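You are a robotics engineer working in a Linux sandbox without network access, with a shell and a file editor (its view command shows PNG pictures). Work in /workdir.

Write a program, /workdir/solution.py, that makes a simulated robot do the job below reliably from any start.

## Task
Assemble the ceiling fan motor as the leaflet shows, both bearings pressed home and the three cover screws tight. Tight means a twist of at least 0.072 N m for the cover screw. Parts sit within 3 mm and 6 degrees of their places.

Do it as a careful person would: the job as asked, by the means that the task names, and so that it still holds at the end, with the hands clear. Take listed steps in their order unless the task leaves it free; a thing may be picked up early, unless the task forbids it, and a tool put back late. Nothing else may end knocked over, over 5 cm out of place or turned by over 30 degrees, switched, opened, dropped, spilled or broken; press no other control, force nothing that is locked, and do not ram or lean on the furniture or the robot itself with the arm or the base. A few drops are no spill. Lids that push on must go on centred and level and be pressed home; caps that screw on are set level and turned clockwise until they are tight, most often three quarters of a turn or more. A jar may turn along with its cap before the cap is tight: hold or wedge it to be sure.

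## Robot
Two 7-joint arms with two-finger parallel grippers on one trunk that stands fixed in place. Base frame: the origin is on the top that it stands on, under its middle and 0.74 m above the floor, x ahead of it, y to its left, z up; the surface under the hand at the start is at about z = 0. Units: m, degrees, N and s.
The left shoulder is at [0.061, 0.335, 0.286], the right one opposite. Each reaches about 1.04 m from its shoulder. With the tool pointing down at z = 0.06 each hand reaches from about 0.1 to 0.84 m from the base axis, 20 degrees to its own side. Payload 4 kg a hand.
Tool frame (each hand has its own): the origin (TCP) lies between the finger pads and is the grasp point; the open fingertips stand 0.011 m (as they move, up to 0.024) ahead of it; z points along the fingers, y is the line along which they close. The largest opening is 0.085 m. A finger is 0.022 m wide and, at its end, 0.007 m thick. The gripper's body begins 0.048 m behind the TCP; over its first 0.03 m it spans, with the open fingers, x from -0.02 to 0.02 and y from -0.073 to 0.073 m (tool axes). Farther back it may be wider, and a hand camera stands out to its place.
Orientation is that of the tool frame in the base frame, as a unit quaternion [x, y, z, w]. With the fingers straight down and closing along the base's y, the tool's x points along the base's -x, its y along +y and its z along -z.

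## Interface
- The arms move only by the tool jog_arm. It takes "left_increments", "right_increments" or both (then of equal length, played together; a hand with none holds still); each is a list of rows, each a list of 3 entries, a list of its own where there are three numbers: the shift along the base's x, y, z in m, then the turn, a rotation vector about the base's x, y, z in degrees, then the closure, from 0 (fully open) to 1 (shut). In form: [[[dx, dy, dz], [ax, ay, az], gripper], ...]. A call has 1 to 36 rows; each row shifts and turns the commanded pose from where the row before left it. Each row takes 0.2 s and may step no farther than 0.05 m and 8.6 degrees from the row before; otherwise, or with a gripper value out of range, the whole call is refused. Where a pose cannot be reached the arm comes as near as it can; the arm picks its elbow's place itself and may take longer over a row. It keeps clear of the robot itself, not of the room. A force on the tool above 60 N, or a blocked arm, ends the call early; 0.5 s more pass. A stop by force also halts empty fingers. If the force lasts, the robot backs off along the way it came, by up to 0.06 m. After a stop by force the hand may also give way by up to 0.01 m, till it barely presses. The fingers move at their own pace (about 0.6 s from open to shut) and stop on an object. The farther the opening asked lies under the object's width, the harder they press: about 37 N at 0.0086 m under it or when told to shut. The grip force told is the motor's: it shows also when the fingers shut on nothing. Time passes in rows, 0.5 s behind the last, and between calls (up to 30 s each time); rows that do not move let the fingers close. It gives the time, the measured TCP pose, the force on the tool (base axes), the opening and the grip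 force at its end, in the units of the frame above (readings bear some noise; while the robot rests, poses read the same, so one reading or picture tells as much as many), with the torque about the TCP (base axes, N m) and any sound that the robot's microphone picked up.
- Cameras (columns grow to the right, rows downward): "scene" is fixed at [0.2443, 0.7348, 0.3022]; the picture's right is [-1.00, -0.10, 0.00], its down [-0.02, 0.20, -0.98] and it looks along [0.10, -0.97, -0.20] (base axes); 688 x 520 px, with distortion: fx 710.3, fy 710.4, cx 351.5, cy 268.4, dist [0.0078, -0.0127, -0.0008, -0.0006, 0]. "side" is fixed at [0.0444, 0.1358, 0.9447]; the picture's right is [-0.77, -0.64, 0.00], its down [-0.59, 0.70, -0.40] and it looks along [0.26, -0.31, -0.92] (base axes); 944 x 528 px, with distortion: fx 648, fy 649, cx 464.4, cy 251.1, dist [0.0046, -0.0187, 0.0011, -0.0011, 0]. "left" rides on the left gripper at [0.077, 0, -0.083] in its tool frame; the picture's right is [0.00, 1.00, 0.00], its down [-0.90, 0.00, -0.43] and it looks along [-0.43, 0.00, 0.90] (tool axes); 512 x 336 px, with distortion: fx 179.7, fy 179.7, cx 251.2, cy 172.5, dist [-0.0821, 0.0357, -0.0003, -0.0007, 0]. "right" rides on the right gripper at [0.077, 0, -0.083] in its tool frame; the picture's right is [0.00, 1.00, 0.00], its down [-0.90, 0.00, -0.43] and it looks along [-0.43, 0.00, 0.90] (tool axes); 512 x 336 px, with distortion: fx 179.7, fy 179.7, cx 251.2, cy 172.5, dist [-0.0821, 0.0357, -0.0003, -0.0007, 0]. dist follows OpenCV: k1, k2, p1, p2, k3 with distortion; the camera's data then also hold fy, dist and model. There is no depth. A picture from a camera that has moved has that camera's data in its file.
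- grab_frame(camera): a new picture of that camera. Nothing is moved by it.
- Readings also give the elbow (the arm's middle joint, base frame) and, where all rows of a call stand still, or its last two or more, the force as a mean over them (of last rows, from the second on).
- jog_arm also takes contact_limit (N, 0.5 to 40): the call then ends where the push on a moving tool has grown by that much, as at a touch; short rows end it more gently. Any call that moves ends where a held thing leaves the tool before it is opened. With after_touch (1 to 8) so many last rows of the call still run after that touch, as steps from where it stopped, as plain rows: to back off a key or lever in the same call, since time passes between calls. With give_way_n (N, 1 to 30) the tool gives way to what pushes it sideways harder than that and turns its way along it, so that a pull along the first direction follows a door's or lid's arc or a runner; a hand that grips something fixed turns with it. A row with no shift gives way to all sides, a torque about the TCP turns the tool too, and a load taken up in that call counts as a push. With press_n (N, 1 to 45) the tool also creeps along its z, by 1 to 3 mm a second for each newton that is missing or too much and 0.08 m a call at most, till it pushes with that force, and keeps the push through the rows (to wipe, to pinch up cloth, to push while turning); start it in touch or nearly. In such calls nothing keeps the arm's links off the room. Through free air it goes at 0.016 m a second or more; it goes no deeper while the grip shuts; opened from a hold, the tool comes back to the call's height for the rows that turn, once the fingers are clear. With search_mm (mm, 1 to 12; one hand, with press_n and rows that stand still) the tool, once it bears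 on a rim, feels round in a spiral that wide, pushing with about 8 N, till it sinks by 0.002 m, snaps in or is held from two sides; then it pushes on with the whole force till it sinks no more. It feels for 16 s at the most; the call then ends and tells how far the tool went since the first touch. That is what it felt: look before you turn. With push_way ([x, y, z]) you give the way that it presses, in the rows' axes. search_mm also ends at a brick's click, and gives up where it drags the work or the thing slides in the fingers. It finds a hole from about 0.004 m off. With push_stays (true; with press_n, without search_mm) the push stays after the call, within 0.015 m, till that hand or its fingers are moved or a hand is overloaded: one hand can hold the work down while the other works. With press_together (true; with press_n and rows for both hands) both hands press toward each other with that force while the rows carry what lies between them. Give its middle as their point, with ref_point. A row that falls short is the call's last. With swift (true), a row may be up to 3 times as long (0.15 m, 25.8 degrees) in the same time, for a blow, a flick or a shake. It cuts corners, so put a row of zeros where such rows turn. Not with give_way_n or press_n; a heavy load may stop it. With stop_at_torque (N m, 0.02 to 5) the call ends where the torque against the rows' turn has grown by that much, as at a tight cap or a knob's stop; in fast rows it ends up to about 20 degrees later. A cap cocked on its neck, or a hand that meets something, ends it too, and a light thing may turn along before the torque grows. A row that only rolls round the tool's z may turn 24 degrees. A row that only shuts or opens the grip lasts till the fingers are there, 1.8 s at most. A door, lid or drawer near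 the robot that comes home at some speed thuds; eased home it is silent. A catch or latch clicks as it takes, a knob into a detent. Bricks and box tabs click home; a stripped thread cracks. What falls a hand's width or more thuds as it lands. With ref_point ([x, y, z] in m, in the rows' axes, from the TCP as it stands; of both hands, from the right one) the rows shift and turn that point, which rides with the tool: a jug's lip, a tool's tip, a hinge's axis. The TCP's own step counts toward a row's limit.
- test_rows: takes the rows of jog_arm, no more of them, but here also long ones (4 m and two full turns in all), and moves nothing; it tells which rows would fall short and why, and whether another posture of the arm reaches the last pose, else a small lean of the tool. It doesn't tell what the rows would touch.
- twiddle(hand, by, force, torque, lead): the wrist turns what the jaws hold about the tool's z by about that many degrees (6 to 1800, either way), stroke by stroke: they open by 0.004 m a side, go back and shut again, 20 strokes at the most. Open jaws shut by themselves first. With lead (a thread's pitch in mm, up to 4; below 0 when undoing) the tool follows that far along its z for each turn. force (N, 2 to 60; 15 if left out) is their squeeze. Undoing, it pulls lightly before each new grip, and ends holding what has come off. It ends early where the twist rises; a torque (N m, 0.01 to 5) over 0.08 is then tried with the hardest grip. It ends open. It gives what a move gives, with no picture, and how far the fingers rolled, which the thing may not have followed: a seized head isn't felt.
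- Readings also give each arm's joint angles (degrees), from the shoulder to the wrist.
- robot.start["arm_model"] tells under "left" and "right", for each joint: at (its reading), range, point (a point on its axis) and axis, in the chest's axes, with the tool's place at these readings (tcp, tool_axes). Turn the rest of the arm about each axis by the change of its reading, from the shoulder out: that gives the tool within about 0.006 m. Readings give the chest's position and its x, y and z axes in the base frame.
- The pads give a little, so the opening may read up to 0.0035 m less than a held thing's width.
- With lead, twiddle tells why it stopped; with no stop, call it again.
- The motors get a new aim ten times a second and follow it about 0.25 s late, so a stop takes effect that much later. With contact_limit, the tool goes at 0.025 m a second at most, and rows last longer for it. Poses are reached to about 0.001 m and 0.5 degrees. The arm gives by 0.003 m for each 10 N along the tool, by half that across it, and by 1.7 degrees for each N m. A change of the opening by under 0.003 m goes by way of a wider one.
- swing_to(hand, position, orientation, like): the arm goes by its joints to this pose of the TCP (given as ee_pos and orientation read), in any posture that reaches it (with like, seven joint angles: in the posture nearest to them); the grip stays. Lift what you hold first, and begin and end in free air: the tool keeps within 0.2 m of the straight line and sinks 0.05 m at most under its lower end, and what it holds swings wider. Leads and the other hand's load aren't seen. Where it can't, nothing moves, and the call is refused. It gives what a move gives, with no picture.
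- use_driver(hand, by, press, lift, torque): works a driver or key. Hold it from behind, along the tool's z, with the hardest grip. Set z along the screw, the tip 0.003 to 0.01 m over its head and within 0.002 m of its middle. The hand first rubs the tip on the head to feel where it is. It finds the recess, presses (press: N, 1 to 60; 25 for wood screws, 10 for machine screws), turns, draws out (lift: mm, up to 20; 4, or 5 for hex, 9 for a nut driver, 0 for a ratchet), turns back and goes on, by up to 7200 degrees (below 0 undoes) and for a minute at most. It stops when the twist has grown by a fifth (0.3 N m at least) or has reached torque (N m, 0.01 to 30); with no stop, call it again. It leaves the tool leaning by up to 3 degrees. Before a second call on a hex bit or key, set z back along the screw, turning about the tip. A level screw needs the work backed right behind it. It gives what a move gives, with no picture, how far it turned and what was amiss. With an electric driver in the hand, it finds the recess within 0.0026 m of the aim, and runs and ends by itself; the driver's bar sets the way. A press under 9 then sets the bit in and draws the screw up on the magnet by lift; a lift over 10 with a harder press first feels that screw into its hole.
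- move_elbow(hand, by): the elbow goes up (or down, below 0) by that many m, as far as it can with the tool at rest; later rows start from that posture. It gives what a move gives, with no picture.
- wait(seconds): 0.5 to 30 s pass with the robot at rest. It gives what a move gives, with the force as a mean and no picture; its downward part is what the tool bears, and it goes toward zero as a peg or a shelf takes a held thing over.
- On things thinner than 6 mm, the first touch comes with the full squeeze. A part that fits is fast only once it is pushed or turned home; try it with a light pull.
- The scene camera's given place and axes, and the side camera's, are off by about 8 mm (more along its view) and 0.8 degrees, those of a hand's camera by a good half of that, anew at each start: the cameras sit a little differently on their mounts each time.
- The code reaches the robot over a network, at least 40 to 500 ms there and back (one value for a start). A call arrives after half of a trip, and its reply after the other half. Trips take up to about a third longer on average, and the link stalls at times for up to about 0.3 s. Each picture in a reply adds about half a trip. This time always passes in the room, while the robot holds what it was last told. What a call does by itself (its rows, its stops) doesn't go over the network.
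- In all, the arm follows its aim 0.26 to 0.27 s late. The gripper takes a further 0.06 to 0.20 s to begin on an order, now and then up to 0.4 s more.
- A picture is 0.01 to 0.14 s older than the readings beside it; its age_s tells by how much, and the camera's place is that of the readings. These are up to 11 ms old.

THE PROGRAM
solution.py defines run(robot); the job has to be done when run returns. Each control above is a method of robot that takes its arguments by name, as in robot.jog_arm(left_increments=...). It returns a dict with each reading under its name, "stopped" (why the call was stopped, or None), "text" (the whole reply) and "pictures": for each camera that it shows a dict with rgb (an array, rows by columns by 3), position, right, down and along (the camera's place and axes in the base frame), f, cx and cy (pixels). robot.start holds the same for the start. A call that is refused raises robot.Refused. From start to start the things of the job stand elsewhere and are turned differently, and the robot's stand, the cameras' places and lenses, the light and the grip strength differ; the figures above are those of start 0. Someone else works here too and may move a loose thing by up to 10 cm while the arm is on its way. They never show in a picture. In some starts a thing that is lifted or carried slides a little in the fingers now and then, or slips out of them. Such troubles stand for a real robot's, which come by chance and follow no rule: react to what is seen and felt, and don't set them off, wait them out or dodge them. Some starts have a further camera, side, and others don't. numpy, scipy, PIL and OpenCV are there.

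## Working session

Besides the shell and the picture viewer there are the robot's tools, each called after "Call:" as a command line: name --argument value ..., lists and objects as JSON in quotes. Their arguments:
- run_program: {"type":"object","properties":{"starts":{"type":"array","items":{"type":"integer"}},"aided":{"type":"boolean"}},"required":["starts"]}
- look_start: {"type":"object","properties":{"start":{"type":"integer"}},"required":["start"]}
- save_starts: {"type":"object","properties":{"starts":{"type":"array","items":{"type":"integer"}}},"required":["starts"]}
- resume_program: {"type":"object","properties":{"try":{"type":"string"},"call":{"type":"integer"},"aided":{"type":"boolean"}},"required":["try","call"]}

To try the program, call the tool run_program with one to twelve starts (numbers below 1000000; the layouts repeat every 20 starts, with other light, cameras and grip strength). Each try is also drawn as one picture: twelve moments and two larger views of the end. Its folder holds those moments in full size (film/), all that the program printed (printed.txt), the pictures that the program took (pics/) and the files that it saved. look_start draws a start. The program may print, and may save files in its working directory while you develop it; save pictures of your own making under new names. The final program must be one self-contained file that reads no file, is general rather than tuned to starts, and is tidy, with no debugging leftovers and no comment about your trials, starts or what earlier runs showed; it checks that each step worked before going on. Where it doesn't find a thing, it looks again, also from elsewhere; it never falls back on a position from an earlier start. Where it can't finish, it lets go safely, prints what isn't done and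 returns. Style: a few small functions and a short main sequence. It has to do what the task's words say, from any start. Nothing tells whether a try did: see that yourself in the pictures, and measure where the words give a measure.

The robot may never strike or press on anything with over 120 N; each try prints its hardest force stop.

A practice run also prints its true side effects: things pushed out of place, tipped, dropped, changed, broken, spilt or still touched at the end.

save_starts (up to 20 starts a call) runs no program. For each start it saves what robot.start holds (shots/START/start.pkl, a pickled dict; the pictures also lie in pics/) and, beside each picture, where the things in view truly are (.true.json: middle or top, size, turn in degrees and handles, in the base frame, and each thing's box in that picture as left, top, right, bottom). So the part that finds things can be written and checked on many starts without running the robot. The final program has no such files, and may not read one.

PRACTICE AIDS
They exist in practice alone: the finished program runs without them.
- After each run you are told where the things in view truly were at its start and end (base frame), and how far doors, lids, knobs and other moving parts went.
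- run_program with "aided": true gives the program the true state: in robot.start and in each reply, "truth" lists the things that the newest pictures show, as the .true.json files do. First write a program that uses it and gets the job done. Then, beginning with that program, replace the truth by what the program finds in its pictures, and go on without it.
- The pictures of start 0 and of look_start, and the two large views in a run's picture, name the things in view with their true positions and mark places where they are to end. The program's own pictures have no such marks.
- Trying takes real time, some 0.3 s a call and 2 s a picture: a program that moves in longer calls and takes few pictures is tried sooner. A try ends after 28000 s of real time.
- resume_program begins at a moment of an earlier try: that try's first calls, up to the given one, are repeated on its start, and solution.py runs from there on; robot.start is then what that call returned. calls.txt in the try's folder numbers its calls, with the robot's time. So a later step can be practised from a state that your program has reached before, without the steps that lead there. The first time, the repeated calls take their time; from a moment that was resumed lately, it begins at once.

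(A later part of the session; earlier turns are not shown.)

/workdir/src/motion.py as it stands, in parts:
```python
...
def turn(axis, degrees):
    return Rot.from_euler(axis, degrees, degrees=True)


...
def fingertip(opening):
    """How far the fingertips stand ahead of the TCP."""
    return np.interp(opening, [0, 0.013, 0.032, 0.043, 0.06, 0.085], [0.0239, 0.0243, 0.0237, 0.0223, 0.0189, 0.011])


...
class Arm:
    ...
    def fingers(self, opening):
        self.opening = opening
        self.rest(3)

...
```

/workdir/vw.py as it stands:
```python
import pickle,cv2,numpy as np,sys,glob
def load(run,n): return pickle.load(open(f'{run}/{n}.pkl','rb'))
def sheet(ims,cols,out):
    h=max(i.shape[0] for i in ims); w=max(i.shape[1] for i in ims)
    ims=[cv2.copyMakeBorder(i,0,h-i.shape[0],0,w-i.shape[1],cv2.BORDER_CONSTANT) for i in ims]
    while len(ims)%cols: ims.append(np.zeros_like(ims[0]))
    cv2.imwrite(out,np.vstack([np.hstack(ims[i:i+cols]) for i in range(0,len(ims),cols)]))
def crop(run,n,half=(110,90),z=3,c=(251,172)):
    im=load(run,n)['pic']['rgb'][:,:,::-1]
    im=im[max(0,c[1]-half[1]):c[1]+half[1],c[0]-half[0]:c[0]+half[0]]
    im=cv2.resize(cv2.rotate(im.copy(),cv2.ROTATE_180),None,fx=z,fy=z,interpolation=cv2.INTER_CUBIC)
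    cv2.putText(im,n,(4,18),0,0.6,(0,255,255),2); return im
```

Call:
run_program --starts '[21,22,24,26,29,30,31,32,33,37,38,39]' --aided true

```text
start 21: the program ran to its end; ended at 95 s after 70 calls; force stops 0; side effects: none; picture: runs/013_start21/film.png
truly, at the start (base frame, m): rotor ring middle [0.204, -0.28, 0.009], turned 20.0 degrees; wound stator middle [0.448, -0.332, 0.061], turned -109.0 degrees; upper motor cover middle [0.419, 0.141, 0.021], turned -74.0 degrees; grey dust seal middle [0.465, -0.225, 0.005], turned -128.0 degrees; small black bearing middle [0.24, 0.102, 0.005], turned -173.0 degrees; large red bearing middle [0.204, -0.091, 0.006], turned -160.0 degrees; cover screw middle [0.505, -0.035, 0.041], turned -90.0 degrees; cover screw middle [0.505, -0.065, 0.041], turned -90.0 degrees; cover screw middle [0.505, -0.095, 0.041], turned -90.0 degrees; yellow screwdriver middle [0.505, -0.128, 0.083], turned -90.0 degrees; yellow sleeve middle [0.32, 0.31, 0.03], turned -90.0 degrees; stator block middle [0.448, -0.332, 0.008], turned -109.0 degrees; black sleeve middle [0.32, 0.35, 0.03], turned -90.0 degrees; lower motor cover middle [0.36, -0.08, 0.018], turned -90.0 degrees; ceiling fan motor leaflet middle [0.637, -0.08, 0.133], turned -90.0 degrees; red sleeve middle [0.32, 0.39, 0.03], turned -90.0 degrees
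truly, at the end (base frame, m): rotor ring middle [0.204, -0.28, 0.009], turned 20.0 degrees; wound stator middle [0.448, -0.332, 0.061], turned -109.0 degrees; upper motor cover middle [0.419, 0.141, 0.021], turned -74.0 degrees; grey dust seal middle [0.465, -0.225, 0.005], turned -128.0 degrees; small black bearing middle [0.24, 0.102, 0.005], turned -173.0 degrees; large red bearing middle [0.204, -0.091, 0.006], turned -160.0 degrees; cover screw middle [0.505, -0.035, 0.041], turned -90.0 degrees; cover screw middle [0.505, -0.065, 0.041], turned -90.0 degrees; cover screw middle [0.505, -0.095, 0.041], turned -90.0 degrees; yellow screwdriver middle [0.505, -0.128, 0.083], turned -90.0 degrees; ceiling fan motor leaflet middle [0.637, -0.08, 0.133], turned -90.0 degrees; lower motor cover middle [0.36, -0.08, 0.018], turned -90.0 degrees; stator block middle [0.448, -0.332, 0.008], turned -109.0 degrees; large stator middle [0.36, 0.57, 0.061], turned -90.0 degrees; wedge rack middle [0.32, 0.77, 0.008], turned -90.0 degrees
settle [0.2 0.  0.1] [0. 0. 0.] [ 76.    0.1 -83.2]
settle [-0.4  0.3  0.3] [0. 0. 0.] [ 77.   -0.2 -82.9]
bla rel 0 lean 0 gap 0.052 | rot rel -30 lean -15 gap 0.052 | red rel -45 lean 0 gap 0.042 | upp rel 0 lean 0 gap 0.078 | sea rel -60 lean 8 gap 0.014 | t 94.8 [24.9, 45.4, -34.9, 59.5, 35.4, 97.9, 35.1] real 120

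start 22: the program ran to its end; ended at 91 s after 70 calls; force stops 0; side effects: none; picture: runs/013_start22/film.png
truly, at the start (base frame, m): rotor ring middle [0.187, -0.592, 0.009], turned 164.0 degrees; wound stator middle [0.459, -0.609, 0.056], turned -86.0 degrees; upper motor cover middle [0.423, -0.142, 0.021], turned -79.0 degrees; grey dust seal middle [0.151, -0.381, 0.005], turned 120.0 degrees; small black bearing middle [0.288, -0.184, 0.005], turned 179.0 degrees; large red bearing middle [0.207, -0.23, 0.006], turned -36.0 degrees; cover screw middle [0.505, -0.335, 0.041], turned -90.0 degrees; cover screw middle [0.505, -0.365, 0.041], turned -90.0 degrees; cover screw middle [0.505, -0.395, 0.041], turned -90.0 degrees; yellow sleeve middle [0.32, 0.01, 0.03], turned -90.0 degrees; yellow screwdriver middle [0.505, -0.428, 0.083], turned -90.0 degrees; black sleeve middle [0.32, 0.05, 0.03], turned -90.0 degrees; red sleeve middle [0.32, 0.09, 0.03], turned -90.0 degrees; sleeve rack middle [0.32, 0.07, 0.014], turned -90.0 degrees; blue sleeve middle [0.32, 0.13, 0.03], turned -90.0 degrees; stator block middle [0.473, -0.518, 0.008], turned -91.0 degrees
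truly, at the end (base frame, m): rotor ring middle [0.187, -0.592, 0.009], turned 164.0 degrees; wound stator middle [0.459, -0.609, 0.056], turned -86.0 degrees; upper motor cover middle [0.423, -0.142, 0.021], turned -79.0 degrees; grey dust seal middle [0.151, -0.381, 0.005], turned 120.0 degrees; small black bearing middle [0.288, -0.184, 0.005], turned 179.0 degrees; large red bearing middle [0.207, -0.23, 0.006], turned -36.0 degrees; cover screw middle [0.505, -0.335, 0.041], turned -90.0 degrees; cover screw middle [0.505, -0.365, 0.041], turned -90.0 degrees; cover screw middle [0.505, -0.395, 0.041], turned -90.0 degrees; yellow screwdriver middle [0.505, -0.428, 0.083], turned -90.0 degrees; ceiling fan motor leaflet middle [0.637, -0.38, 0.133], turned -90.0 degrees; lower motor cover middle [0.36, -0.38, 0.018], turned -90.0 degrees; stator block middle [0.473, -0.518, 0.008], turned -91.0 degrees
settle [ 0.2 -0.2  0.1] [0. 0. 0.] [ 77.5  -0.1 -82.7]
settle [0.1 0.2 0.1] [0. 0. 0.] [ 77.    0.7 -83. ]
bla rel 0 lean 0 gap 0.039 | rot rel -14 lean 0 gap 0.166 | red rel 0 lean -15 gap 0.048 | upp rel 0 lean 0 gap 0.090 | sea rel -29 lean -30 gap 0.043 | t 90.9 [-14.7, 28.2, -37.3, 90.1, 36.0, 77.4, 58.5] real 113

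start 24: the program ran to its end; ended at 97 s after 71 calls; force stops 0; side effects: none; picture: runs/013_start24/film.png
truly, at the start (base frame, m): rotor ring middle [0.263, -0.294, 0.009], turned -158.0 degrees; wound stator middle [0.472, -0.374, 0.056], turned -107.0 degrees; upper motor cover middle [0.369, 0.144, 0.021], turned -82.0 degrees; grey dust seal middle [0.102, -0.246, 0.005], turned 139.0 degrees; small black bearing middle [0.159, 0.043, 0.005], turned -87.0 degrees; large red bearing middle [0.229, -0.145, 0.006], turned -35.0 degrees; cover screw middle [0.505, -0.035, 0.041], turned -90.0 degrees; cover screw middle [0.505, -0.065, 0.041], turned -90.0 degrees; cover screw middle [0.505, -0.095, 0.041], turned -90.0 degrees; yellow screwdriver middle [0.505, -0.128, 0.083], turned -90.0 degrees; ceiling fan motor leaflet middle [0.633, -0.068, 0.133], turned -90.0 degrees; stator block middle [0.45, -0.29, 0.008], turned -90.0 degrees; lower motor cover middle [0.36, -0.08, 0.018], turned -90.0 degrees; yellow sleeve middle [0.32, 0.31, 0.03], turned -90.0 degrees; black sleeve middle [0.32, 0.35, 0.03], turned -90.0 degrees; shielded bearing middle [0.44, 0.4, 0.005], turned -90.0 degrees
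truly, at the end (base frame, m): rotor ring middle [0.193, -0.231, 0.009], turned -156.0 degrees; wound stator middle [0.472, -0.374, 0.056], turned -107.0 degrees; upper motor cover middle [0.369, 0.144, 0.021], turned -82.0 degrees; grey dust seal middle [0.102, -0.246, 0.005], turned 139.0 degrees; small black bearing middle [0.159, 0.043, 0.005], turned -87.0 degrees; large red bearing middle [0.229, -0.145, 0.006], turned -35.0 degrees; cover screw middle [0.505, -0.035, 0.041], turned -90.0 degrees; cover screw middle [0.505, -0.065, 0.041], turned -90.0 degrees; cover screw middle [0.505, -0.095, 0.041], turned -90.0 degrees; yellow screwdriver middle [0.505, -0.128, 0.083], turned -90.0 degrees; ceiling fan motor leaflet middle [0.633, -0.068, 0.133], turned -90.0 degrees; lower motor cover middle [0.36, -0.08, 0.018], turned -90.0 degrees; stator block middle [0.45, -0.29, 0.008], turned -90.0 degrees; large stator middle [0.36, 0.57, 0.061], turned -90.0 degrees; wedge rack middle [0.32, 0.77, 0.008], turned -90.0 degrees
settle [0.1 0.2 0.2] [0. 0. 0.] [ 76.4   0.4 -83.2]
settle [-0.2  0.2 -0.3] [0. 0. 0.] [ 76.8  -0.4 -83.1]
bla rel -15 lean 0 gap 0.037 | rot rel 45 lean 0 gap 0.049 | red rel 0 lean 0 gap 0.021 | upp rel 0 lean 0 gap 0.095 | sea rel -30 lean -29 gap 0.004 | t 96.9 [26.0, 45.0, -32.9, 58.8, 34.3, 98.1, 36.1] real 132

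start 26: the program ran to its end; ended at 116 s after 69 calls; force stops 0; side effects: none; picture: runs/013_start26/film.png
truly, at the start (base frame, m): rotor ring middle [0.518, -0.592, 0.009], turned -89.0 degrees; wound stator middle [0.765, -0.431, 0.056], turned 93.0 degrees; upper motor cover middle [0.409, -0.138, 0.021], turned -137.0 degrees; grey dust seal middle [0.375, -0.49, 0.005], turned -91.0 degrees; small black bearing middle [0.212, -0.141, 0.005], turned 47.0 degrees; large red bearing middle [0.276, -0.241, 0.006], turned -9.0 degrees; cover screw middle [0.594, -0.163, 0.041], turned -45.0 degrees; cover screw middle [0.615, -0.184, 0.041], turned -45.0 degrees; cover screw middle [0.636, -0.205, 0.041], turned -45.0 degrees; ceiling fan motor leaflet middle [0.715, -0.098, 0.133], turned -44.0 degrees; yellow screwdriver middle [0.66, -0.228, 0.083], turned -45.0 degrees; yellow sleeve middle [0.219, -0.049, 0.03], turned -45.0 degrees; lower motor cover middle [0.523, -0.297, 0.018], turned -45.0 degrees; black sleeve middle [0.191, -0.021, 0.03], turned -45.0 degrees; shielded bearing middle [0.24, 0.099, 0.005], turned -45.0 degrees; red sleeve middle [0.163, 0.007, 0.03], turned -45.0 degrees
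truly, at the end (base frame, m): rotor ring middle [0.518, -0.592, 0.009], turned -89.0 degrees; wound stator middle [0.765, -0.431, 0.056], turned 93.0 degrees; upper motor cover middle [0.409, -0.138, 0.021], turned -137.0 degrees; grey dust seal middle [0.375, -0.49, 0.005], turned -91.0 degrees; small black bearing middle [0.212, -0.141, 0.005], turned 47.0 degrees; large red bearing middle [0.276, -0.241, 0.006], turned -9.0 degrees; cover screw middle [0.594, -0.163, 0.041], turned -45.0 degrees; cover screw middle [0.615, -0.184, 0.041], turned -45.0 degrees; cover screw middle [0.636, -0.205, 0.041], turned -45.0 degrees; yellow screwdriver middle [0.66, -0.228, 0.083], turned -45.0 degrees; ceiling fan motor leaflet middle [0.715, -0.098, 0.133], turned -44.0 degrees; lower motor cover middle [0.523, -0.297, 0.018], turned -45.0 degrees; stator block middle [0.714, -0.366, 0.008], turned -44.0 degrees; stator leaflet middle [0.257, 0.356, 0.133], turned -45.0 degrees
settle [-0.1 -0.3  0. ] [0. 0. 0.] [ 76.8  -0.6 -83. ]
settle [ 0.1 -0.3  0. ] [ 0.   0.  -0.1] [ 77.3   0.1 -82.6]
bla rel 0 lean 0 gap 0.060 | rot rel 0 lean 0 gap 0.098 | red rel 0 lean -8 gap 0.041 | upp rel 0 lean 0 gap 0.045 | sea rel 0 lean 0 gap 0.081 | t 115.5 [8.9, 36.4, -30.0, 74.2, 38.9, 73.0, 89.7] real 138

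start 29: the program ran to its end; ended at 100 s after 69 calls; force stops 0; side effects: none; picture: runs/013_start29/film.png
truly, at the start (base frame, m): rotor ring middle [0.589, -0.619, 0.009], turned -111.0 degrees; wound stator middle [0.736, -0.399, 0.061], turned -35.0 degrees; upper motor cover middle [0.385, -0.112, 0.021], turned -34.0 degrees; grey dust seal middle [0.495, -0.445, 0.005], turned -78.0 degrees; small black bearing middle [0.311, -0.337, 0.005], turned 167.0 degrees; large red bearing middle [0.221, -0.361, 0.006], turned 129.0 degrees; yellow screwdriver middle [0.66, -0.228, 0.083], turned -45.0 degrees; ceiling fan motor leaflet middle [0.717, -0.1, 0.133], turned -43.0 degrees; lower motor cover middle [0.523, -0.297, 0.018], turned -45.0 degrees; yellow sleeve middle [0.219, -0.049, 0.03], turned -45.0 degrees; black sleeve middle [0.191, -0.021, 0.03], turned -45.0 degrees; shielded bearing middle [0.24, 0.099, 0.005], turned -45.0 degrees; red sleeve middle [0.163, 0.007, 0.03], turned -45.0 degrees
truly, at the end (base frame, m): rotor ring middle [0.589, -0.619, 0.009], turned -111.0 degrees; wound stator middle [0.736, -0.399, 0.061], turned -35.0 degrees; upper motor cover middle [0.385, -0.112, 0.021], turned -34.0 degrees; grey dust seal middle [0.495, -0.445, 0.005], turned -78.0 degrees; small black bearing middle [0.311, -0.337, 0.005], turned 167.0 degrees; large red bearing middle [0.221, -0.361, 0.006], turned 129.0 degrees; cover screw middle [0.594, -0.162, 0.041], turned -45.0 degrees; cover screw middle [0.615, -0.184, 0.041], turned -45.0 degrees; cover screw middle [0.636, -0.205, 0.041], turned -45.0 degrees; yellow screwdriver middle [0.66, -0.228, 0.083], turned -45.0 degrees; ceiling fan motor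 leaflet middle [0.717, -0.1, 0.133], turned -43.0 degrees; lower motor cover middle [0.523, -0.297, 0.018], turned -45.0 degrees; stator block middle [0.736, -0.399, 0.008], turned -35.0 degrees; stator leaflet middle [0.257, 0.356, 0.133], turned -45.0 degrees
settle [-0.1 -0.1  0. ] [0. 0. 0.] [ 77.1   0.6 -82.9]
settle [ 0.1  0.  -0.1] [0. 0. 0.] [ 76.1  -0.2 -83.3]
bla rel 0 lean 0 gap 0.061 | rot rel 0 lean 0 gap 0.085 | red rel 0 lean -15 gap 0.054 | upp rel 0 lean 0 gap 0.078 | sea rel -75 lean 0 gap 0.036 | t 99.7 [8.5, 36.0, -30.3, 75.3, 38.9, 72.4, 89.4] real 120

start 30: the program ran to its end; ended at 121 s after 70 calls; force stops 0; side effects: none; picture: runs/013_start30/film.png
truly, at the start (base frame, m): rotor ring middle [0.269, -0.289, 0.009], turned -93.0 degrees; wound stator middle [0.444, -0.37, 0.056], turned -137.0 degrees; upper motor cover middle [0.431, 0.129, 0.021], turned 85.0 degrees; grey dust seal middle [0.149, -0.131, 0.005], turned 115.0 degrees; small black bearing middle [0.245, 0.244, 0.005], turned -71.0 degrees; large red bearing middle [0.262, 0.046, 0.006], turned 60.0 degrees; cover screw middle [0.505, -0.035, 0.041], turned -90.0 degrees; cover screw middle [0.505, -0.065, 0.041], turned -90.0 degrees; cover screw middle [0.505, -0.095, 0.041], turned -90.0 degrees; yellow screwdriver middle [0.505, -0.128, 0.083], turned -90.0 degrees; ceiling fan motor leaflet middle [0.638, -0.077, 0.133], turned -90.0 degrees; stator block middle [0.45, -0.29, 0.008], turned -90.0 degrees; lower motor cover middle [0.36, -0.08, 0.018], turned -90.0 degrees; yellow sleeve middle [0.32, 0.31, 0.03], turned -90.0 degrees; black sleeve middle [0.32, 0.35, 0.03], turned -90.0 degrees; red sleeve middle [0.32, 0.39,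 0.03], turned -90.0 degrees
truly, at the end (base frame, m): rotor ring middle [0.269, -0.289, 0.009], turned -93.0 degrees; wound stator middle [0.444, -0.37, 0.056], turned -137.0 degrees; upper motor cover middle [0.431, 0.129, 0.021], turned 85.0 degrees; grey dust seal middle [0.149, -0.131, 0.005], turned 115.0 degrees; small black bearing middle [0.245, 0.244, 0.005], turned -71.0 degrees; large red bearing middle [0.262, 0.046, 0.006], turned 60.0 degrees; cover screw middle [0.505, -0.035, 0.041], turned -90.0 degrees; cover screw middle [0.505, -0.065, 0.041], turned -90.0 degrees; cover screw middle [0.505, -0.095, 0.041], turned -90.0 degrees; yellow screwdriver middle [0.505, -0.128, 0.083], turned -90.0 degrees; ceiling fan motor leaflet middle [0.638, -0.077, 0.133], turned -90.0 degrees; lower motor cover middle [0.36, -0.08, 0.018], turned -90.0 degrees; stator block middle [0.45, -0.29, 0.008], turned -90.0 degrees; large stator middle [0.36, 0.57, 0.061], turned -90.0 degrees; wedge rack middle [0.32, 0.77, 0.008], turned -90.0 degrees
settle [0. 0. 0.] [0. 0. 0.] [ 76.6   0.6 -83.2]
settle [-0.3 -0.1  0.3] [0. 0. 0.] [ 76.7  -0.1 -83. ]
bla rel 0 lean 0 gap 0.078 | rot rel 30 lean 0 gap 0.030 | red rel 44 lean 0 gap 0.038 | upp rel 0 lean 0 gap 0.067 | sea rel 0 lean -8 gap 0.049 | t 120.7 [25.5, 44.7, -33.6, 60.1, 34.8, 97.3, 35.6] real 139

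start 31: the program ran to its end; ended at 120 s after 70 calls; force stops 0; side effects: none; picture: runs/013_start31/film.png
truly, at the start (base frame, m): rotor ring middle [0.292, -0.305, 0.009], turned 112.0 degrees; wound stator middle [0.456, -0.262, 0.061], turned -92.0 degrees; upper motor cover middle [0.412, 0.154, 0.021], turned -76.0 degrees; grey dust seal middle [0.113, -0.046, 0.005], turned 50.0 degrees; small black bearing middle [0.226, -0.124, 0.005], turned 115.0 degrees; large red bearing middle [0.222, 0.155, 0.006], turned 47.0 degrees; cover screw middle [0.505, -0.035, 0.041], turned -90.0 degrees; cover screw middle [0.505, -0.065, 0.041], turned -90.0 degrees; cover screw middle [0.505, -0.095, 0.041], turned -90.0 degrees; yellow screwdriver middle [0.505, -0.128, 0.083], turned -90.0 degrees; ceiling fan motor leaflet middle [0.637, -0.08, 0.133], turned -90.0 degrees; lower motor cover middle [0.36, -0.08, 0.018], turned -90.0 degrees; stator block middle [0.456, -0.262, 0.008], turned -92.0 degrees; yellow sleeve middle [0.32, 0.31, 0.03], turned -90.0 degrees; black sleeve middle [0.32, 0.35, 0.03], turned -90.0 degrees; red sleeve middle [0.32, 0.39, 0.03], turned -90.0 degrees
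truly, at the end (base frame, m): rotor ring middle [0.292, -0.305, 0.009], turned 112.0 degrees; wound stator middle [0.456, -0.262, 0.061], turned -92.0 degrees; upper motor cover middle [0.412, 0.154, 0.021], turned -76.0 degrees; grey dust seal middle [0.113, -0.046, 0.005], turned 50.0 degrees; small black bearing middle [0.226, -0.124, 0.005], turned 115.0 degrees; large red bearing middle [0.222, 0.155, 0.006], turned 47.0 degrees; cover screw middle [0.505, -0.035, 0.041], turned -90.0 degrees; cover screw middle [0.505, -0.065, 0.041], turned -90.0 degrees; cover screw middle [0.505, -0.095, 0.041], turned -90.0 degrees; yellow screwdriver middle [0.505, -0.128, 0.083], turned -90.0 degrees; ceiling fan motor leaflet middle [0.637, -0.08, 0.133], turned -90.0 degrees; lower motor cover middle [0.36, -0.08, 0.018], turned -90.0 degrees; stator block middle [0.456, -0.262, 0.008], turned -92.0 degrees; large stator middle [0.36, 0.57, 0.061], turned -90.0 degrees
settle [-0.1  0.3 -1.2] [0. 0. 0.] [ 77.1   0.8 -82.8]
settle [-0.3  0.   0.1] [0. 0. 0.] [ 76.3  -0.4 -83.1]
bla rel -30 lean 0 gap 0.031 | rot rel 15 lean 0 gap 0.025 | red rel 0 lean 0 gap 0.049 | upp rel 0 lean 0 gap 0.086 | sea rel -60 lean -8 gap 0.011 | t 120.3 [25.7, 44.9, -33.7, 59.9, 34.6, 97.5, 35.1] real 142

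start 32: the program ran to its end; ended at 99 s after 70 calls; force stops 0; side effects: none; picture: runs/013_start32/film.png
truly, at the start (base frame, m): rotor ring middle [0.236, -0.296, 0.009], turned -176.0 degrees; wound stator middle [0.412, -0.309, 0.056], turned 176.0 degrees; upper motor cover middle [0.367, 0.162, 0.021], turned -178.0 degrees; grey dust seal middle [0.139, -0.133, 0.005], turned 1.0 degrees; small black bearing middle [0.187, 0.049, 0.005], turned 10.0 degrees; large red bearing middle [0.121, 0.116, 0.006], turned 130.0 degrees; cover screw middle [0.505, -0.035, 0.041], turned -90.0 degrees; cover screw middle [0.505, -0.065, 0.041], turned -90.0 degrees; cover screw middle [0.505, -0.095, 0.041], turned -90.0 degrees; yellow screwdriver middle [0.505, -0.128, 0.083], turned -90.0 degrees; stator block middle [0.47, -0.272, 0.008], turned -116.0 degrees; lower motor cover middle [0.36, -0.08, 0.018], turned -90.0 degrees; ceiling fan motor leaflet middle [0.637, -0.08, 0.133], turned -90.0 degrees; yellow sleeve middle [0.32, 0.31, 0.03], turned -90.0 degrees; black sleeve middle [0.32, 0.35, 0.03], turned -90.0 degrees
truly, at the end (base frame, m): rotor ring middle [0.236, -0.296, 0.009], turned -176.0 degrees; wound stator middle [0.412, -0.309, 0.056], turned 176.0 degrees; upper motor cover middle [0.367, 0.162, 0.021], turned -178.0 degrees; grey dust seal middle [0.139, -0.133, 0.005], turned 1.0 degrees; small black bearing middle [0.187, 0.049, 0.005], turned 10.0 degrees; large red bearing middle [0.121, 0.116, 0.006], turned 130.0 degrees; cover screw middle [0.505, -0.035, 0.041], turned -90.0 degrees; cover screw middle [0.505, -0.065, 0.041], turned -90.0 degrees; cover screw middle [0.505, -0.095, 0.041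], turned -90.0 degrees; yellow screwdriver middle [0.505, -0.128, 0.083], turned -90.0 degrees; ceiling fan motor leaflet middle [0.637, -0.08, 0.133], turned -90.0 degrees; lower motor cover middle [0.36, -0.08, 0.018], turned -90.0 degrees; stator block middle [0.47, -0.272, 0.008], turned -116.0 degrees; large stator middle [0.36, 0.57, 0.061], turned -90.0 degrees; wedge rack middle [0.32, 0.77, 0.008], turned -90.0 degrees
settle [ 0.   0.1 -0.2] [0.1 0.  0.1] [ 77.5  -0.9 -82.8]
settle [-0.2 -0.1  0.1] [0. 0. 0.] [ 76.8   0.5 -83. ]
bla rel 0 lean 0 gap 0.040 | rot rel -15 lean -8 gap 0.029 | red rel 0 lean 0 gap 0.035 | upp rel 0 lean 0 gap 0.113 | sea rel 0 lean -8 gap 0.044 | t 98.7 [25.8, 45.5, -33.8, 59.0, 35.0, 97.9, 35.3] real 125

start 33: the program ran to its end; ended at 92 s after 70 calls; force stops 0; side effects: none; picture: runs/013_start33/film.png
truly, at the start (base frame, m): rotor ring middle [0.223, -0.257, 0.009], turned -6.0 degrees; wound stator middle [0.374, -0.277, 0.056], turned -25.0 degrees; upper motor cover middle [0.408, 0.172, 0.021], turned -76.0 degrees; grey dust seal middle [0.21, -0.078, 0.005], turned -77.0 degrees; small black bearing middle [0.239, 0.032, 0.005], turned -122.0 degrees; large red bearing middle [0.175, -0.015, 0.006], turned 17.0 degrees; cover screw middle [0.505, -0.035, 0.041], turned -90.0 degrees; cover screw middle [0.505, -0.065, 0.041], turned -90.0 degrees; cover screw middle [0.505, -0.095, 0.041], turned -90.0 degrees; yellow screwdriver middle [0.505, -0.128, 0.083], turned -90.0 degrees; stator block middle [0.461, -0.29, 0.008], turned -69.0 degrees; ceiling fan motor leaflet middle [0.637, -0.08, 0.133], turned -90.0 degrees; yellow sleeve middle [0.32, 0.31, 0.03], turned -90.0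 degrees; lower motor cover middle [0.36, -0.08, 0.018], turned -90.0 degrees; black sleeve middle [0.32, 0.35, 0.03], turned -90.0 degrees; red sleeve middle [0.32, 0.39, 0.03], turned -90.0 degrees
truly, at the end (base frame, m): rotor ring middle [0.223, -0.257, 0.009], turned -6.0 degrees; wound stator middle [0.374, -0.277, 0.056], turned -25.0 degrees; upper motor cover middle [0.408, 0.172, 0.021], turned -76.0 degrees; grey dust seal middle [0.21, -0.078, 0.005], turned -77.0 degrees; small black bearing middle [0.239, 0.032, 0.005], turned -122.0 degrees; large red bearing middle [0.175, -0.015, 0.006], turned 17.0 degrees; cover screw middle [0.505, -0.035, 0.041], turned -90.0 degrees; cover screw middle [0.505, -0.065, 0.041], turned -90.0 degrees; cover screw middle [0.505, -0.095, 0.041], turned -90.0 degrees; yellow screwdriver middle [0.505, -0.128, 0.083], turned -90.0 degrees; ceiling fan motor leaflet middle [0.637, -0.08, 0.133], turned -90.0 degrees; lower motor cover middle [0.36, -0.08, 0.018], turned -90.0 degrees; stator block middle [0.461, -0.29, 0.008], turned -69.0 degrees; large stator middle [0.36, 0.57, 0.061], turned -90.0 degrees; wedge rack middle [0.32, 0.77, 0.008], turned -90.0 degrees
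settle [ 0.1 -0.4 -0.2] [0. 0. 0.] [ 76.2  -0.3 -83.1]
settle [-0.1  0.   0.1] [ 0.   0.  -0.1] [ 77.4  -0.2 -82.8]
bla rel 0 lean 0 gap 0.019 | rot rel -15 lean -8 gap 0.043 | red rel 0 lean 0 gap 0.025 | upp rel 0 lean 0 gap 0.094 | sea rel -15 lean 0 gap 0.015 | t 91.9 [25.5, 44.7, -33.5, 60.1, 34.2, 97.4, 35.0] real 114

start 37: the program ran to its end; ended at 112 s after 69 calls; force stops 0; side effects: none; picture: runs/013_start37/film.png
truly, at the start (base frame, m): rotor ring middle [0.456, -0.559, 0.009], turned -146.0 degrees; wound stator middle [0.717, -0.463, 0.058], turned 25.0 degrees; upper motor cover middle [0.374, -0.116, 0.021], turned -48.0 degrees; grey dust seal middle [0.407, -0.397, 0.005], turned 32.0 degrees; small black bearing middle [0.291, -0.273, 0.005], turned -140.0 degrees; large red bearing middle [0.309, -0.37, 0.006], turned -138.0 degrees; cover screw middle [0.594, -0.162, 0.041], turned -45.0 degrees; cover screw middle [0.615, -0.184, 0.041], turned -45.0 degrees; cover screw middle [0.636, -0.205, 0.041], turned -45.0 degrees; yellow screwdriver middle [0.66, -0.228, 0.083], turned -45.0 degrees; ceiling fan motor leaflet middle [0.719, -0.101, 0.133], turned -45.0 degrees; yellow sleeve middle [0.219, -0.049, 0.03], turned -45.0 degrees; lower motor cover middle [0.523, -0.297, 0.018], turned -45.0 degrees; black sleeve middle [0.191, -0.021, 0.03], turned -45.0 degrees; red sleeve middle [0.163, 0.007, 0.03], turned -45.0 degrees; shielded bearing middle [0.24, 0.099, 0.005], turned -45.0 degrees
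truly, at the end (base frame, m): rotor ring middle [0.456, -0.559, 0.009], turned -146.0 degrees; wound stator middle [0.629, -0.488, 0.058], turned 31.0 degrees; upper motor cover middle [0.374, -0.116, 0.021], turned -48.0 degrees; grey dust seal middle [0.407, -0.397, 0.005], turned 32.0 degrees; small black bearing middle [0.291, -0.273, 0.005], turned -140.0 degrees; large red bearing middle [0.309, -0.37, 0.006], turned -138.0 degrees; cover screw middle [0.594, -0.162, 0.041], turned -45.0 degrees; cover screw middle [0.615, -0.184, 0.041], turned -45.0 degrees; cover screw middle [0.636, -0.205, 0.041], turned -45.0 degrees; yellow screwdriver middle [0.66, -0.228, 0.083], turned -45.0 degrees; ceiling fan motor leaflet middle [0.719, -0.101, 0.133], turned -45.0 degrees; lower motor cover middle [0.523, -0.297, 0.018], turned -45.0 degrees; stator block middle [0.737, -0.375, 0.008], turned -46.0 degrees; stator leaflet middle [0.257, 0.356, 0.133], turned -45.0 degrees
settle [0.1 0.  0.1] [0. 0. 0.] [ 76.6   0.1 -83.3]
settle [0. 0. 0.] [-0.9 -0.3 -0.1] [ 77.1  -0.5 -82.9]
bla rel 0 lean -8 gap 0.040 | rot rel 0 lean 0 gap 0.156 | red rel 0 lean 0 gap 0.040 | upp rel 0 lean 0 gap 0.082 | sea rel 44 lean 0 gap 0.041 | t 112.0 [5.7, 37.5, -36.2, 75.1, 42.5, 74.4, 87.4] real 144

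start 38: the program ran to its end; ended at 130 s after 70 calls; force stops 0; side effects: none; picture: runs/013_start38/film.png
truly, at the start (base frame, m): rotor ring middle [0.284, -0.361, 0.009], turned 135.0 degrees; wound stator middle [0.459, -0.361, 0.061], turned -65.0 degrees; upper motor cover middle [0.407, 0.113, 0.021], turned 100.0 degrees; grey dust seal middle [0.498, -0.235, 0.005], turned -34.0 degrees; small black bearing middle [0.434, -0.255, 0.005], turned -79.0 degrees; large red bearing middle [0.202, 0.173, 0.006], turned -172.0 degrees; cover screw middle [0.505, -0.085, 0.041], turned -90.0 degrees; cover screw middle [0.505, -0.115, 0.041], turned -90.0 degrees; cover screw middle [0.505, -0.145, 0.041], turned -90.0 degrees; stator block middle [0.459, -0.361, 0.008], turned -65.0 degrees; yellow screwdriver middle [0.505, -0.178, 0.083], turned -90.0 degrees; ceiling fan motor leaflet middle [0.637, -0.13, 0.133], turned -90.0 degrees; lower motor cover middle [0.36, -0.13, 0.018], turned -90.0 degrees; yellow sleeve middle [0.32, 0.26, 0.03], turned -90.0 degrees; black sleeve middle [0.32, 0.3, 0.03], turned -90.0 degrees; shielded bearing middle [0.44, 0.35, 0.005], turned -90.0 degrees
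truly, at the end (base frame, m): rotor ring middle [0.284, -0.361, 0.009], turned 135.0 degrees; wound stator middle [0.459, -0.361, 0.061], turned -65.0 degrees; upper motor cover middle [0.407, 0.113, 0.021], turned 100.0 degrees; grey dust seal middle [0.498, -0.235, 0.005], turned -34.0 degrees; small black bearing middle [0.434, -0.255, 0.005], turned -79.0 degrees; large red bearing middle [0.202, 0.173, 0.006], turned -172.0 degrees; cover screw middle [0.505, -0.085, 0.041], turned -90.0 degrees; cover screw middle [0.505, -0.115, 0.041], turned -90.0 degrees; cover screw middle [0.505, -0.145, 0.041], turned -90.0 degrees; yellow screwdriver middle [0.505, -0.178, 0.083], turned -90.0 degrees; ceiling fan motor leaflet middle [0.637, -0.13, 0.133], turned -90.0 degrees; lower motor cover middle [0.36, -0.13, 0.018], turned -90.0 degrees; stator block middle [0.459, -0.361, 0.008], turned -65.0 degrees; large stator middle [0.36, 0.52, 0.061], turned -90.0 degrees
settle [ 0.1 -0.2 -0.4] [0. 0. 0.] [ 76.3  -0.3 -83. ]
settle [ 0.2  0.2 -0.2] [0. 0. 0.] [ 77.1  -0.2 -82.8]
bla rel 90 lean -8 gap 0.014 | rot rel -14 lean -8 gap 0.065 | red rel 0 lean 0 gap 0.070 | upp rel 0 lean 0 gap 0.093 | sea rel 15 lean 15 gap 0.011 | t 130.2 [17.3, 42.4, -39.5, 67.3, 37.2, 95.1, 35.0] real 134

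start 39: the program ran to its end; ended at 112 s after 70 calls; force stops 0; side effects: none; picture: runs/013_start39/film.png
truly, at the start (base frame, m): rotor ring middle [0.186, -0.22, 0.009], turned -89.0 degrees; wound stator middle [0.427, -0.358, 0.056], turned -18.0 degrees; upper motor cover middle [0.424, 0.181, 0.021], turned -90.0 degrees; grey dust seal middle [0.294, 0.043, 0.005], turned -101.0 degrees; small black bearing middle [0.237, -0.116, 0.005], turned 12.0 degrees; large red bearing middle [0.21, 0.115, 0.006], turned 38.0 degrees; cover screw middle [0.505, -0.035, 0.041], turned -90.0 degrees; cover screw middle [0.505, -0.065, 0.041], turned -90.0 degrees; cover screw middle [0.505, -0.095, 0.041], turned -90.0 degrees; yellow screwdriver middle [0.505, -0.128, 0.083], turned -90.0 degrees; ceiling fan motor leaflet middle [0.637, -0.073, 0.133], turned -89.0 degrees; stator block middle [0.475, -0.291, 0.008], turned -89.0 degrees; lower motor cover middle [0.36, -0.08, 0.018], turned -90.0 degrees; yellow sleeve middle [0.32, 0.31, 0.03], turned -90.0 degrees; black sleeve middle [0.32, 0.35, 0.03], turned -90.0 degrees
truly, at the end (base frame, m): rotor ring middle [0.186, -0.22, 0.009], turned -89.0 degrees; wound stator middle [0.427, -0.358, 0.056], turned -18.0 degrees; upper motor cover middle [0.424, 0.181, 0.021], turned -90.0 degrees; grey dust seal middle [0.294, 0.043, 0.005], turned -101.0 degrees; small black bearing middle [0.237, -0.116, 0.005], turned 12.0 degrees; large red bearing middle [0.21, 0.115, 0.006], turned 38.0 degrees; cover screw middle [0.505, -0.035, 0.041], turned -90.0 degrees; cover screw middle [0.505, -0.065, 0.041], turned -90.0 degrees; cover screw middle [0.505, -0.095, 0.041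], turned -90.0 degrees; yellow screwdriver middle [0.505, -0.128, 0.083], turned -90.0 degrees; ceiling fan motor leaflet middle [0.637, -0.073, 0.133], turned -89.0 degrees; lower motor cover middle [0.36, -0.08, 0.018], turned -90.0 degrees; stator block middle [0.475, -0.291, 0.008], turned -89.0 degrees; large stator middle [0.36, 0.57, 0.061], turned -90.0 degrees; wedge rack middle [0.32, 0.77, 0.008], turned -90.0 degrees
settle [-0.1  0.2 -0.1] [0. 0. 0.] [ 76.6   0.3 -83.2]
settle [-0.2  0.   0. ] [0. 0. 0.] [ 77.   -0.4 -83.1]
bla rel -30 lean 0 gap 0.019 | rot rel -15 lean -14 gap 0.058 | red rel 0 lean 0 gap 0.052 | upp rel 0 lean 0 gap 0.082 | sea rel 60 lean 0 gap 0.032 | t 111.9 [25.3, 45.8, -35.5, 59.0, 36.4, 98.7, 34.8] real 141
```

```bash
cd /workdir && cat > src/vision0.py <<'E'


CAMERA_IN_TOOL = np.array([0.077, 0.0, -0.083])
CAMERA_AXES = turn('y', -25.5) * turn('z', 90)


class View:
    """A picture of the hand camera. mount is the camera's true place and turn relative to its given ones."""

    def __init__(self, picture, opening, mount):
        self.image = picture['rgb'].astype(np.float32)
        self.given_pos = np.array(picture['position'])
        self.given_rot = Rot.from_matrix(np.array([picture['right'], picture['down'], picture['along']]).T)
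        self.tool_rot = self.given_rot * CAMERA_AXES.inv()
        self.tool_pos = self.given_pos - self.tool_rot.apply(CAMERA_IN_TOOL)
        self.focal = np.array([picture['f'], picture.get('fy', picture['f'])])
        self.middle = np.array([picture['cx'], picture['cy']])
        self.lens = picture.get('dist', np.zeros(5))
        self.opening, self.mount = opening, mount

    @property
    def eye(self):
        return self.given_pos + self.given_rot.apply(self.mount[:3])

    def project(self, points):
        local = (points - self.eye) @ (self.given_rot * Rot.from_rotvec(self.mount[3:])).as_matrix()
        depth = np.maximum(local[..., 2], 1e-3)
        x, y = local[..., 0] / depth, local[..., 1] / depth
        k1, k2, p1, p2 = self.lens[:4]
        r2 = x * x + y * y
        gain = 1 + r2 * (k1 + k2 * r2)
        return self.middle + self.focal * np.stack([x * gain + 2 * p1 * x * y + p2 * (r2 + 2 * x * x),
                                                    y * gain + 2 * p2 * x * y + p1 * (r2 + 2 * y * y)], -1)

    def shows(self, points, margin=0.002):
        """Which points lie in the picture and not behind the fingers."""
        pixels = self.project(points)
        seen = np.all((pixels > 3) & (pixels < np.array(self.image.shape[1::-1]) - 4), -1)
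        eye, local = ((p - self.tool_pos) @ self.tool_rot.as_matrix() for p in (self.eye, points))
        for face in (0.012, 0.0, -0.012):
            with np.errstate(divide='ignore', invalid='ignore'):
                share = (eye[0] - face) / (eye[0] - local[..., 0])
                side = abs(eye[1] + share * (local[..., 1] - eye[1])) - self.opening / 2
                back = fingertip(self.opening) + margin - eye[2] - share * (local[..., 2] - eye[2])
            finger = (back > 0) & (side > -margin) & (side < 0.009 + margin + 0.75 * back)
            seen &= ~((share > 0) & (share < 1) & (finger | (back > 0.05)))
        return seen

    def sample(self, pixels, image=None):
        pixels = np.clip(pixels, -1e3, 1e4).astype(np.float32)
        return cv2.remap(self.image if image is None else image, pixels[..., 0], pixels[..., 1],
                         cv2.INTER_CUBIC, borderMode=cv2.BORDER_REPLICATE)
E
cat > dv.py <<'E'
import sys,glob,pickle,os,time
exec(open('/workdir/src/motion.py').read()); exec(open('/workdir/src/'+os.environ.get('VIS','vision0.py')).read())
from vw import load,sheet
np.set_printoptions(precision=4,suppress=True,linewidth=170)
RUNS=sorted(glob.glob('runs/012_*'))+sorted(glob.glob('runs/013_*'))
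def V(run,n,m=None):
    d=load(run,n); v=View(d['pic'],d['width'],np.zeros(6) if m is None else m); v.d=d; return v
def T(v,name):
    return [t for k,t in v.d['all'].items() if name in k and 'leaflet' not in k]
def names(run,pre): return sorted(os.path.basename(f)[:-4] for f in glob.glob(f'{run}/{pre}[0-9]*.pkl'))
def plane(c,z,half,step):
    a=np.arange(-half,half+1e-9,step); X,Y=np.meshgrid(c[0]-a,c[1]-a,indexing='ij'); return np.stack([X,Y,np.full_like(X,z)],-1)
def bgr(a): return np.clip(a,0,255).astype(np.uint8)[...,::-1].copy()
E
python - <<'E'
from dv import *
ims=[]
for run in RUNS[3:15]:
    v=V(run,'sv0' if T(V(run,'sv4'),'lower')[0]['centre'][1]<-0.2 else 'sv3')
    yy,xx=np.mgrid[0:336,0:512]; 
    d=np.stack([(xx-251.2)/179.7,(yy-172.5)/179.7,np.ones_like(xx,float)],-1)
    P=v.eye+0.3*d@v.given_rot.as_matrix().T
    im=v.image.copy(); uv=v.project(P); s=v.shows(P,0.006)
    m=np.zeros((336,512),bool); u=np.round(uv[~s]).astype(int); u=u[(u[:,0]>=0)&(u[:,0]<512)&(u[:,1]>=0)&(u[:,1]<336)]; m[u[:,1],u[:,0]]=True
    im[m]=im[m]*0.7+[0,0,70]
    im=bgr(im); cv2.putText(im,run[5:],(4,18),0,0.5,(0,255,255),1); ims.append(im)
sheet(ims,3,'v/a.png')
E
```

```text
(no output)
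```

View /workdir/v/a.png

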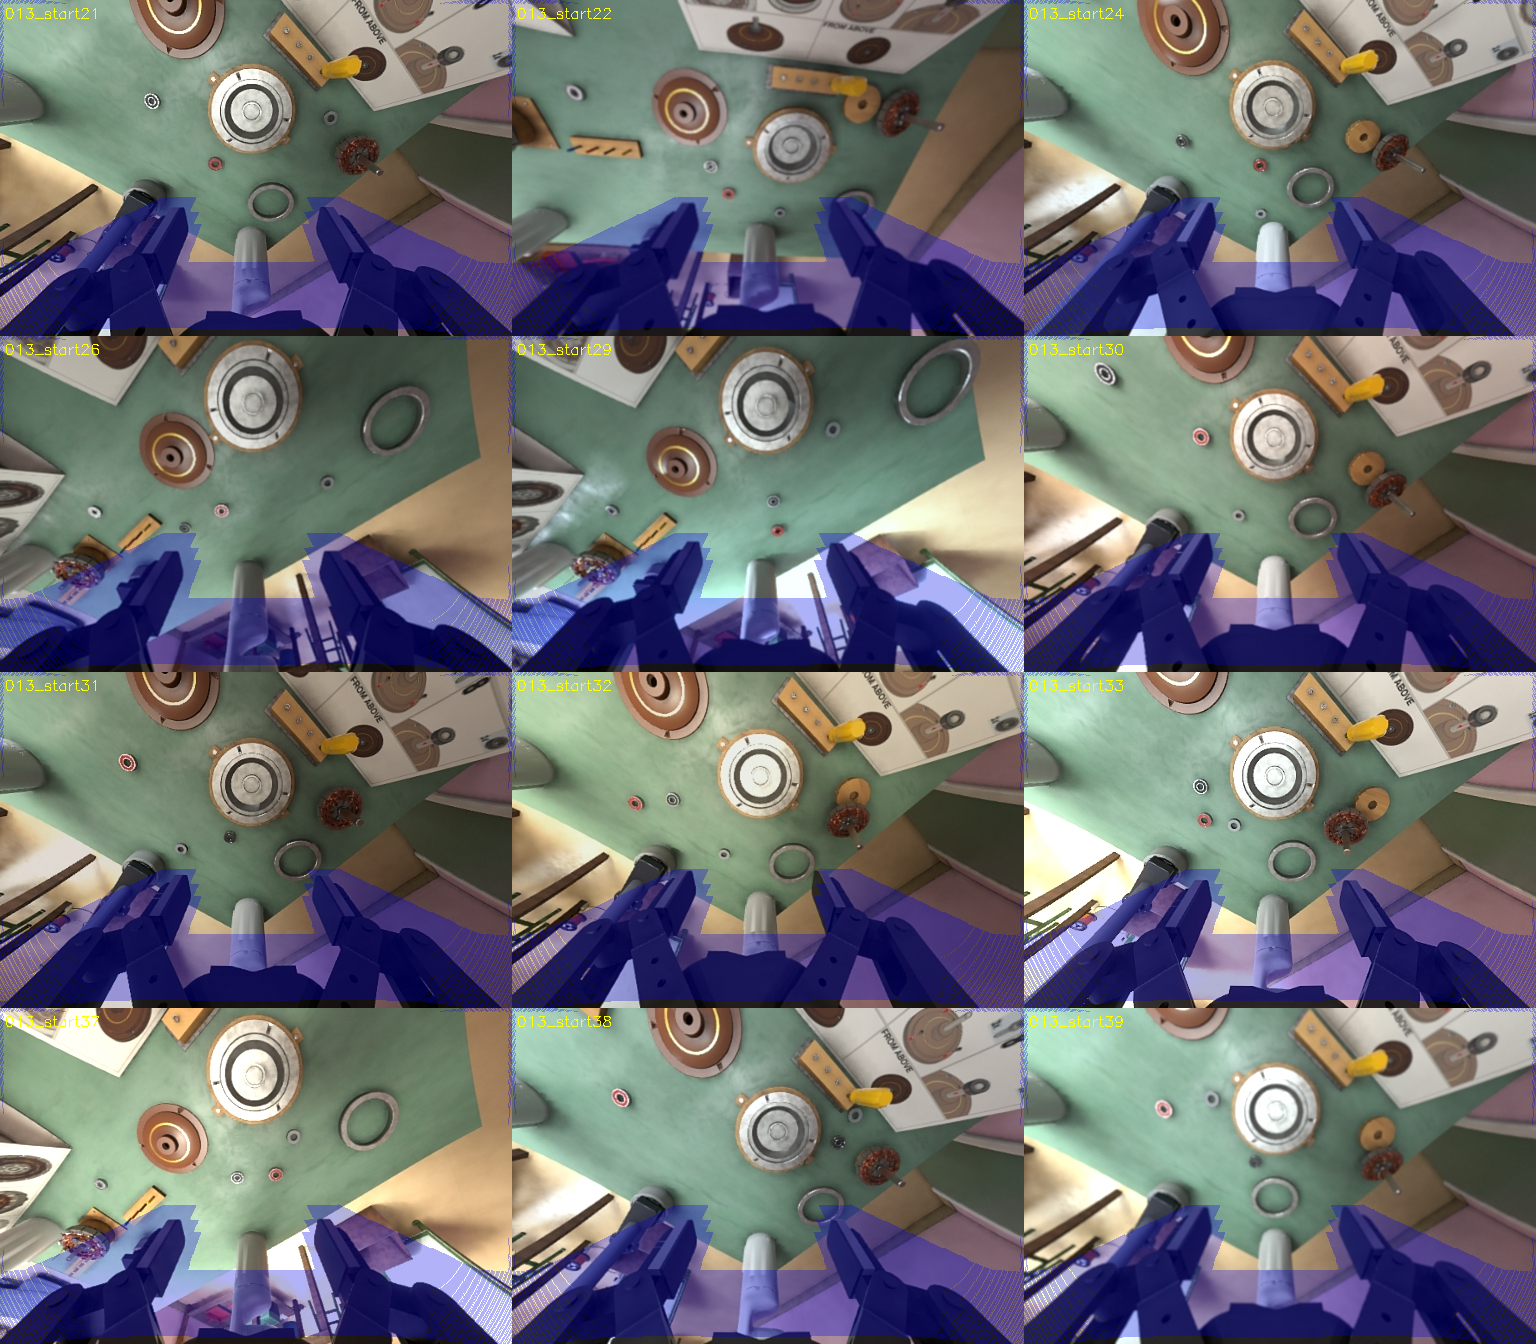

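```bash
cd /workdir && cat > c1.py <<'E'
from dv import *
def ring(c,r,z,n=60):
    a=np.linspace(0,2*np.pi,n,endpoint=False); return np.stack([c[0]+r*np.cos(a),c[1]+r*np.sin(a),np.full(n,z)],-1)[None]
def st(c):
    R,G,B=c.T+1
    g=(G-np.maximum(R,B))/G; w=(R-B)/R; h=(G-B)/np.maximum(R-B,1)
    return '%3d g%5.2f w%5.2f h%4.2f'%(np.median(G),np.median(g),np.median(w),np.clip(np.median(h),-9,9))
for run in RUNS:
    out=[]
    vs=[V(run,n) for n in names(run,'sv')+names(run,'cal')]
    last=vs[-1]; C=T(last,'lower')[0]['centre']
    def col(c,r,z):
        P=ring(c,r,z); return np.concatenate([v.sample(v.project(P))[v.shows(P)] for v in vs[:5]])
    out.append('tab '+st(col(C,0.125,0))[:16]); out.append('low '+st(col(C,0.03,0.005))[:16])
    out.append('upp '+st(col(T(last,'upper')[0]['centre'],0.055,0.017))); out.append('sta '+st(col(T(last,'wound')[0]['centre'],0.033,0.05)))
    out.append('drv '+st(col(T(last,'screwdr')[0]['centre'],0.002,0.13)))
    print(run[-7:],' | '.join(out))
E
python c1.py
```

```text
start14 tab 107 g 0.12 w-0.0 | low 130 g-0.06 w 0.0 | upp  70 g-0.60 w 0.54 h0.30 | sta  63 g-0.37 w 0.40 h0.26 | drv 139 g-0.38 w 0.80 h0.66
_start5 tab 153 g 0.12 w 0.0 | low 249 g-0.01 w 0.0 | upp 100 g-0.54 w 0.52 h0.32 | sta  55 g-0.39 w 0.42 h0.27 | drv  80 g-0.50 w 0.77 h0.58
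_start8 tab 129 g 0.10 w 0.0 | low 189 g-0.05 w 0.1 | upp  87 g-0.64 w 0.59 h0.34 | sta  47 g-0.64 w 0.54 h0.28 | drv 119 g-0.44 w 0.88 h0.64
start21 tab 124 g 0.14 w-0.0 | low 182 g-0.00 w 0.0 | upp  84 g-0.50 w 0.50 h0.33 | sta  45 g-0.58 w 0.50 h0.27 | drv  99 g-0.39 w 0.87 h0.66
start22 tab 124 g 0.10 w-0.0 | low 158 g-0.00 w 0.0 | upp  77 g-0.54 w 0.52 h0.30 | sta  52 g-0.29 w 0.31 h0.23 | drv 109 g-0.39 w 0.84 h0.66
start24 tab 118 g 0.14 w-0.0 | low 135 g-0.03 w 0.0 | upp  89 g-0.49 w 0.48 h0.31 | sta  34 g-0.64 w 0.50 h0.23 | drv 116 g-0.35 w 0.85 h0.67
start26 tab  89 g 0.13 w-0.0 | low 102 g-0.03 w 0.0 | upp  61 g-0.58 w 0.55 h0.33 | sta  28 g-0.79 w 0.57 h0.23 | drv  44 g-0.52 w 0.90 h0.62
start29 tab 109 g 0.11 w-0.0 | low 123 g-0.02 w 0.0 | upp  74 g-0.49 w 0.48 h0.30 | sta  45 g-0.43 w 0.40 h0.23 | drv  64 g-0.41 w 0.92 h0.68
start30 tab 120 g 0.13 w 0.0 | low 154 g-0.07 w 0.1 | upp  85 g-0.57 w 0.51 h0.29 | sta  40 g-0.56 w 0.48 h0.24 | drv  92 g-0.46 w 0.86 h0.63
start31 tab  98 g 0.11 w 0.0 | low 131 g-0.07 w 0.1 | upp  75 g-0.57 w 0.53 h0.31 | sta  32 g-0.72 w 0.58 h0.27 | drv  81 g-0.46 w 0.88 h0.62
start32 tab 151 g 0.12 w 0.1 | low 185 g-0.02 w 0.1 | upp 110 g-0.48 w 0.53 h0.37 | sta  75 g-0.19 w 0.29 h0.49 | drv 125 g-0.39 w 0.80 h0.66
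start33 tab 137 g 0.12 w-0.0 | low 218 g 0.00 w 0.0 | upp 105 g-0.44 w 0.46 h0.33 | sta  67 g-0.43 w 0.42 h0.27 | drv 106 g-0.39 w 0.86 h0.66
start37 tab 147 g 0.13 w 0.0 | low 165 g-0.06 w 0.1 | upp  97 g-0.61 w 0.58 h0.34 | sta  57 g-0.61 w 0.52 h0.26 | drv  82 g-0.52 w 0.89 h0.61
start38 tab 146 g 0.10 w-0.0 | low 169 g-0.00 w 0.0 | upp  99 g-0.44 w 0.44 h0.30 | sta  44 g-0.62 w 0.49 h0.22 | drv 119 g-0.35 w 0.89 h0.69
start39 tab 129 g 0.11 w-0.1 | low 179 g 0.01 w-0.0 | upp 105 g-0.38 w 0.43 h0.34 | sta  63 g-0.20 w 0.27 h0.29 | drv  96 g-0.32 w 0.80 h0.69
```

```bash
cd /workdir && cat > zm.py <<'E'
from dv import *
def zoom(v,P,half=60,z=4,tag=''):
    u=v.project(np.array(P,float)); M=np.array([[1/z,0,u[0]-half],[0,1/z,u[1]-half]])
    im=cv2.warpAffine(bgr(v.image),M,(2*half*z,2*half*z),flags=cv2.INTER_CUBIC|cv2.WARP_INVERSE_MAP)
    cv2.putText(im,tag,(4,16),0,0.5,(0,255,255),1)
    def draw(Q,col=(255,0,255)):
        for p in v.project(np.array(Q,float)).reshape(-1,2): cv2.circle(im,tuple(np.round((p-u+half)*z).astype(int).tolist()),1,col,-1)
    return im,draw
if __name__=='__main__':
    ims=[]
    for s in (21,32,39,37):
        run='runs/013_start%d'%s
        for n in ('wou0','wou1','wou2'):
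            v=V(run,n); ims.append(zoom(v,T(v,'wound')[0]['centre'],60,4,'%d %s'%(s,n))[0])
    sheet([ims[i] for i in (0,3,6,9,1,4,7,10,2,5,8,11)],4,'v/a.png')
E
python zm.py
```

```text
(no output)
```

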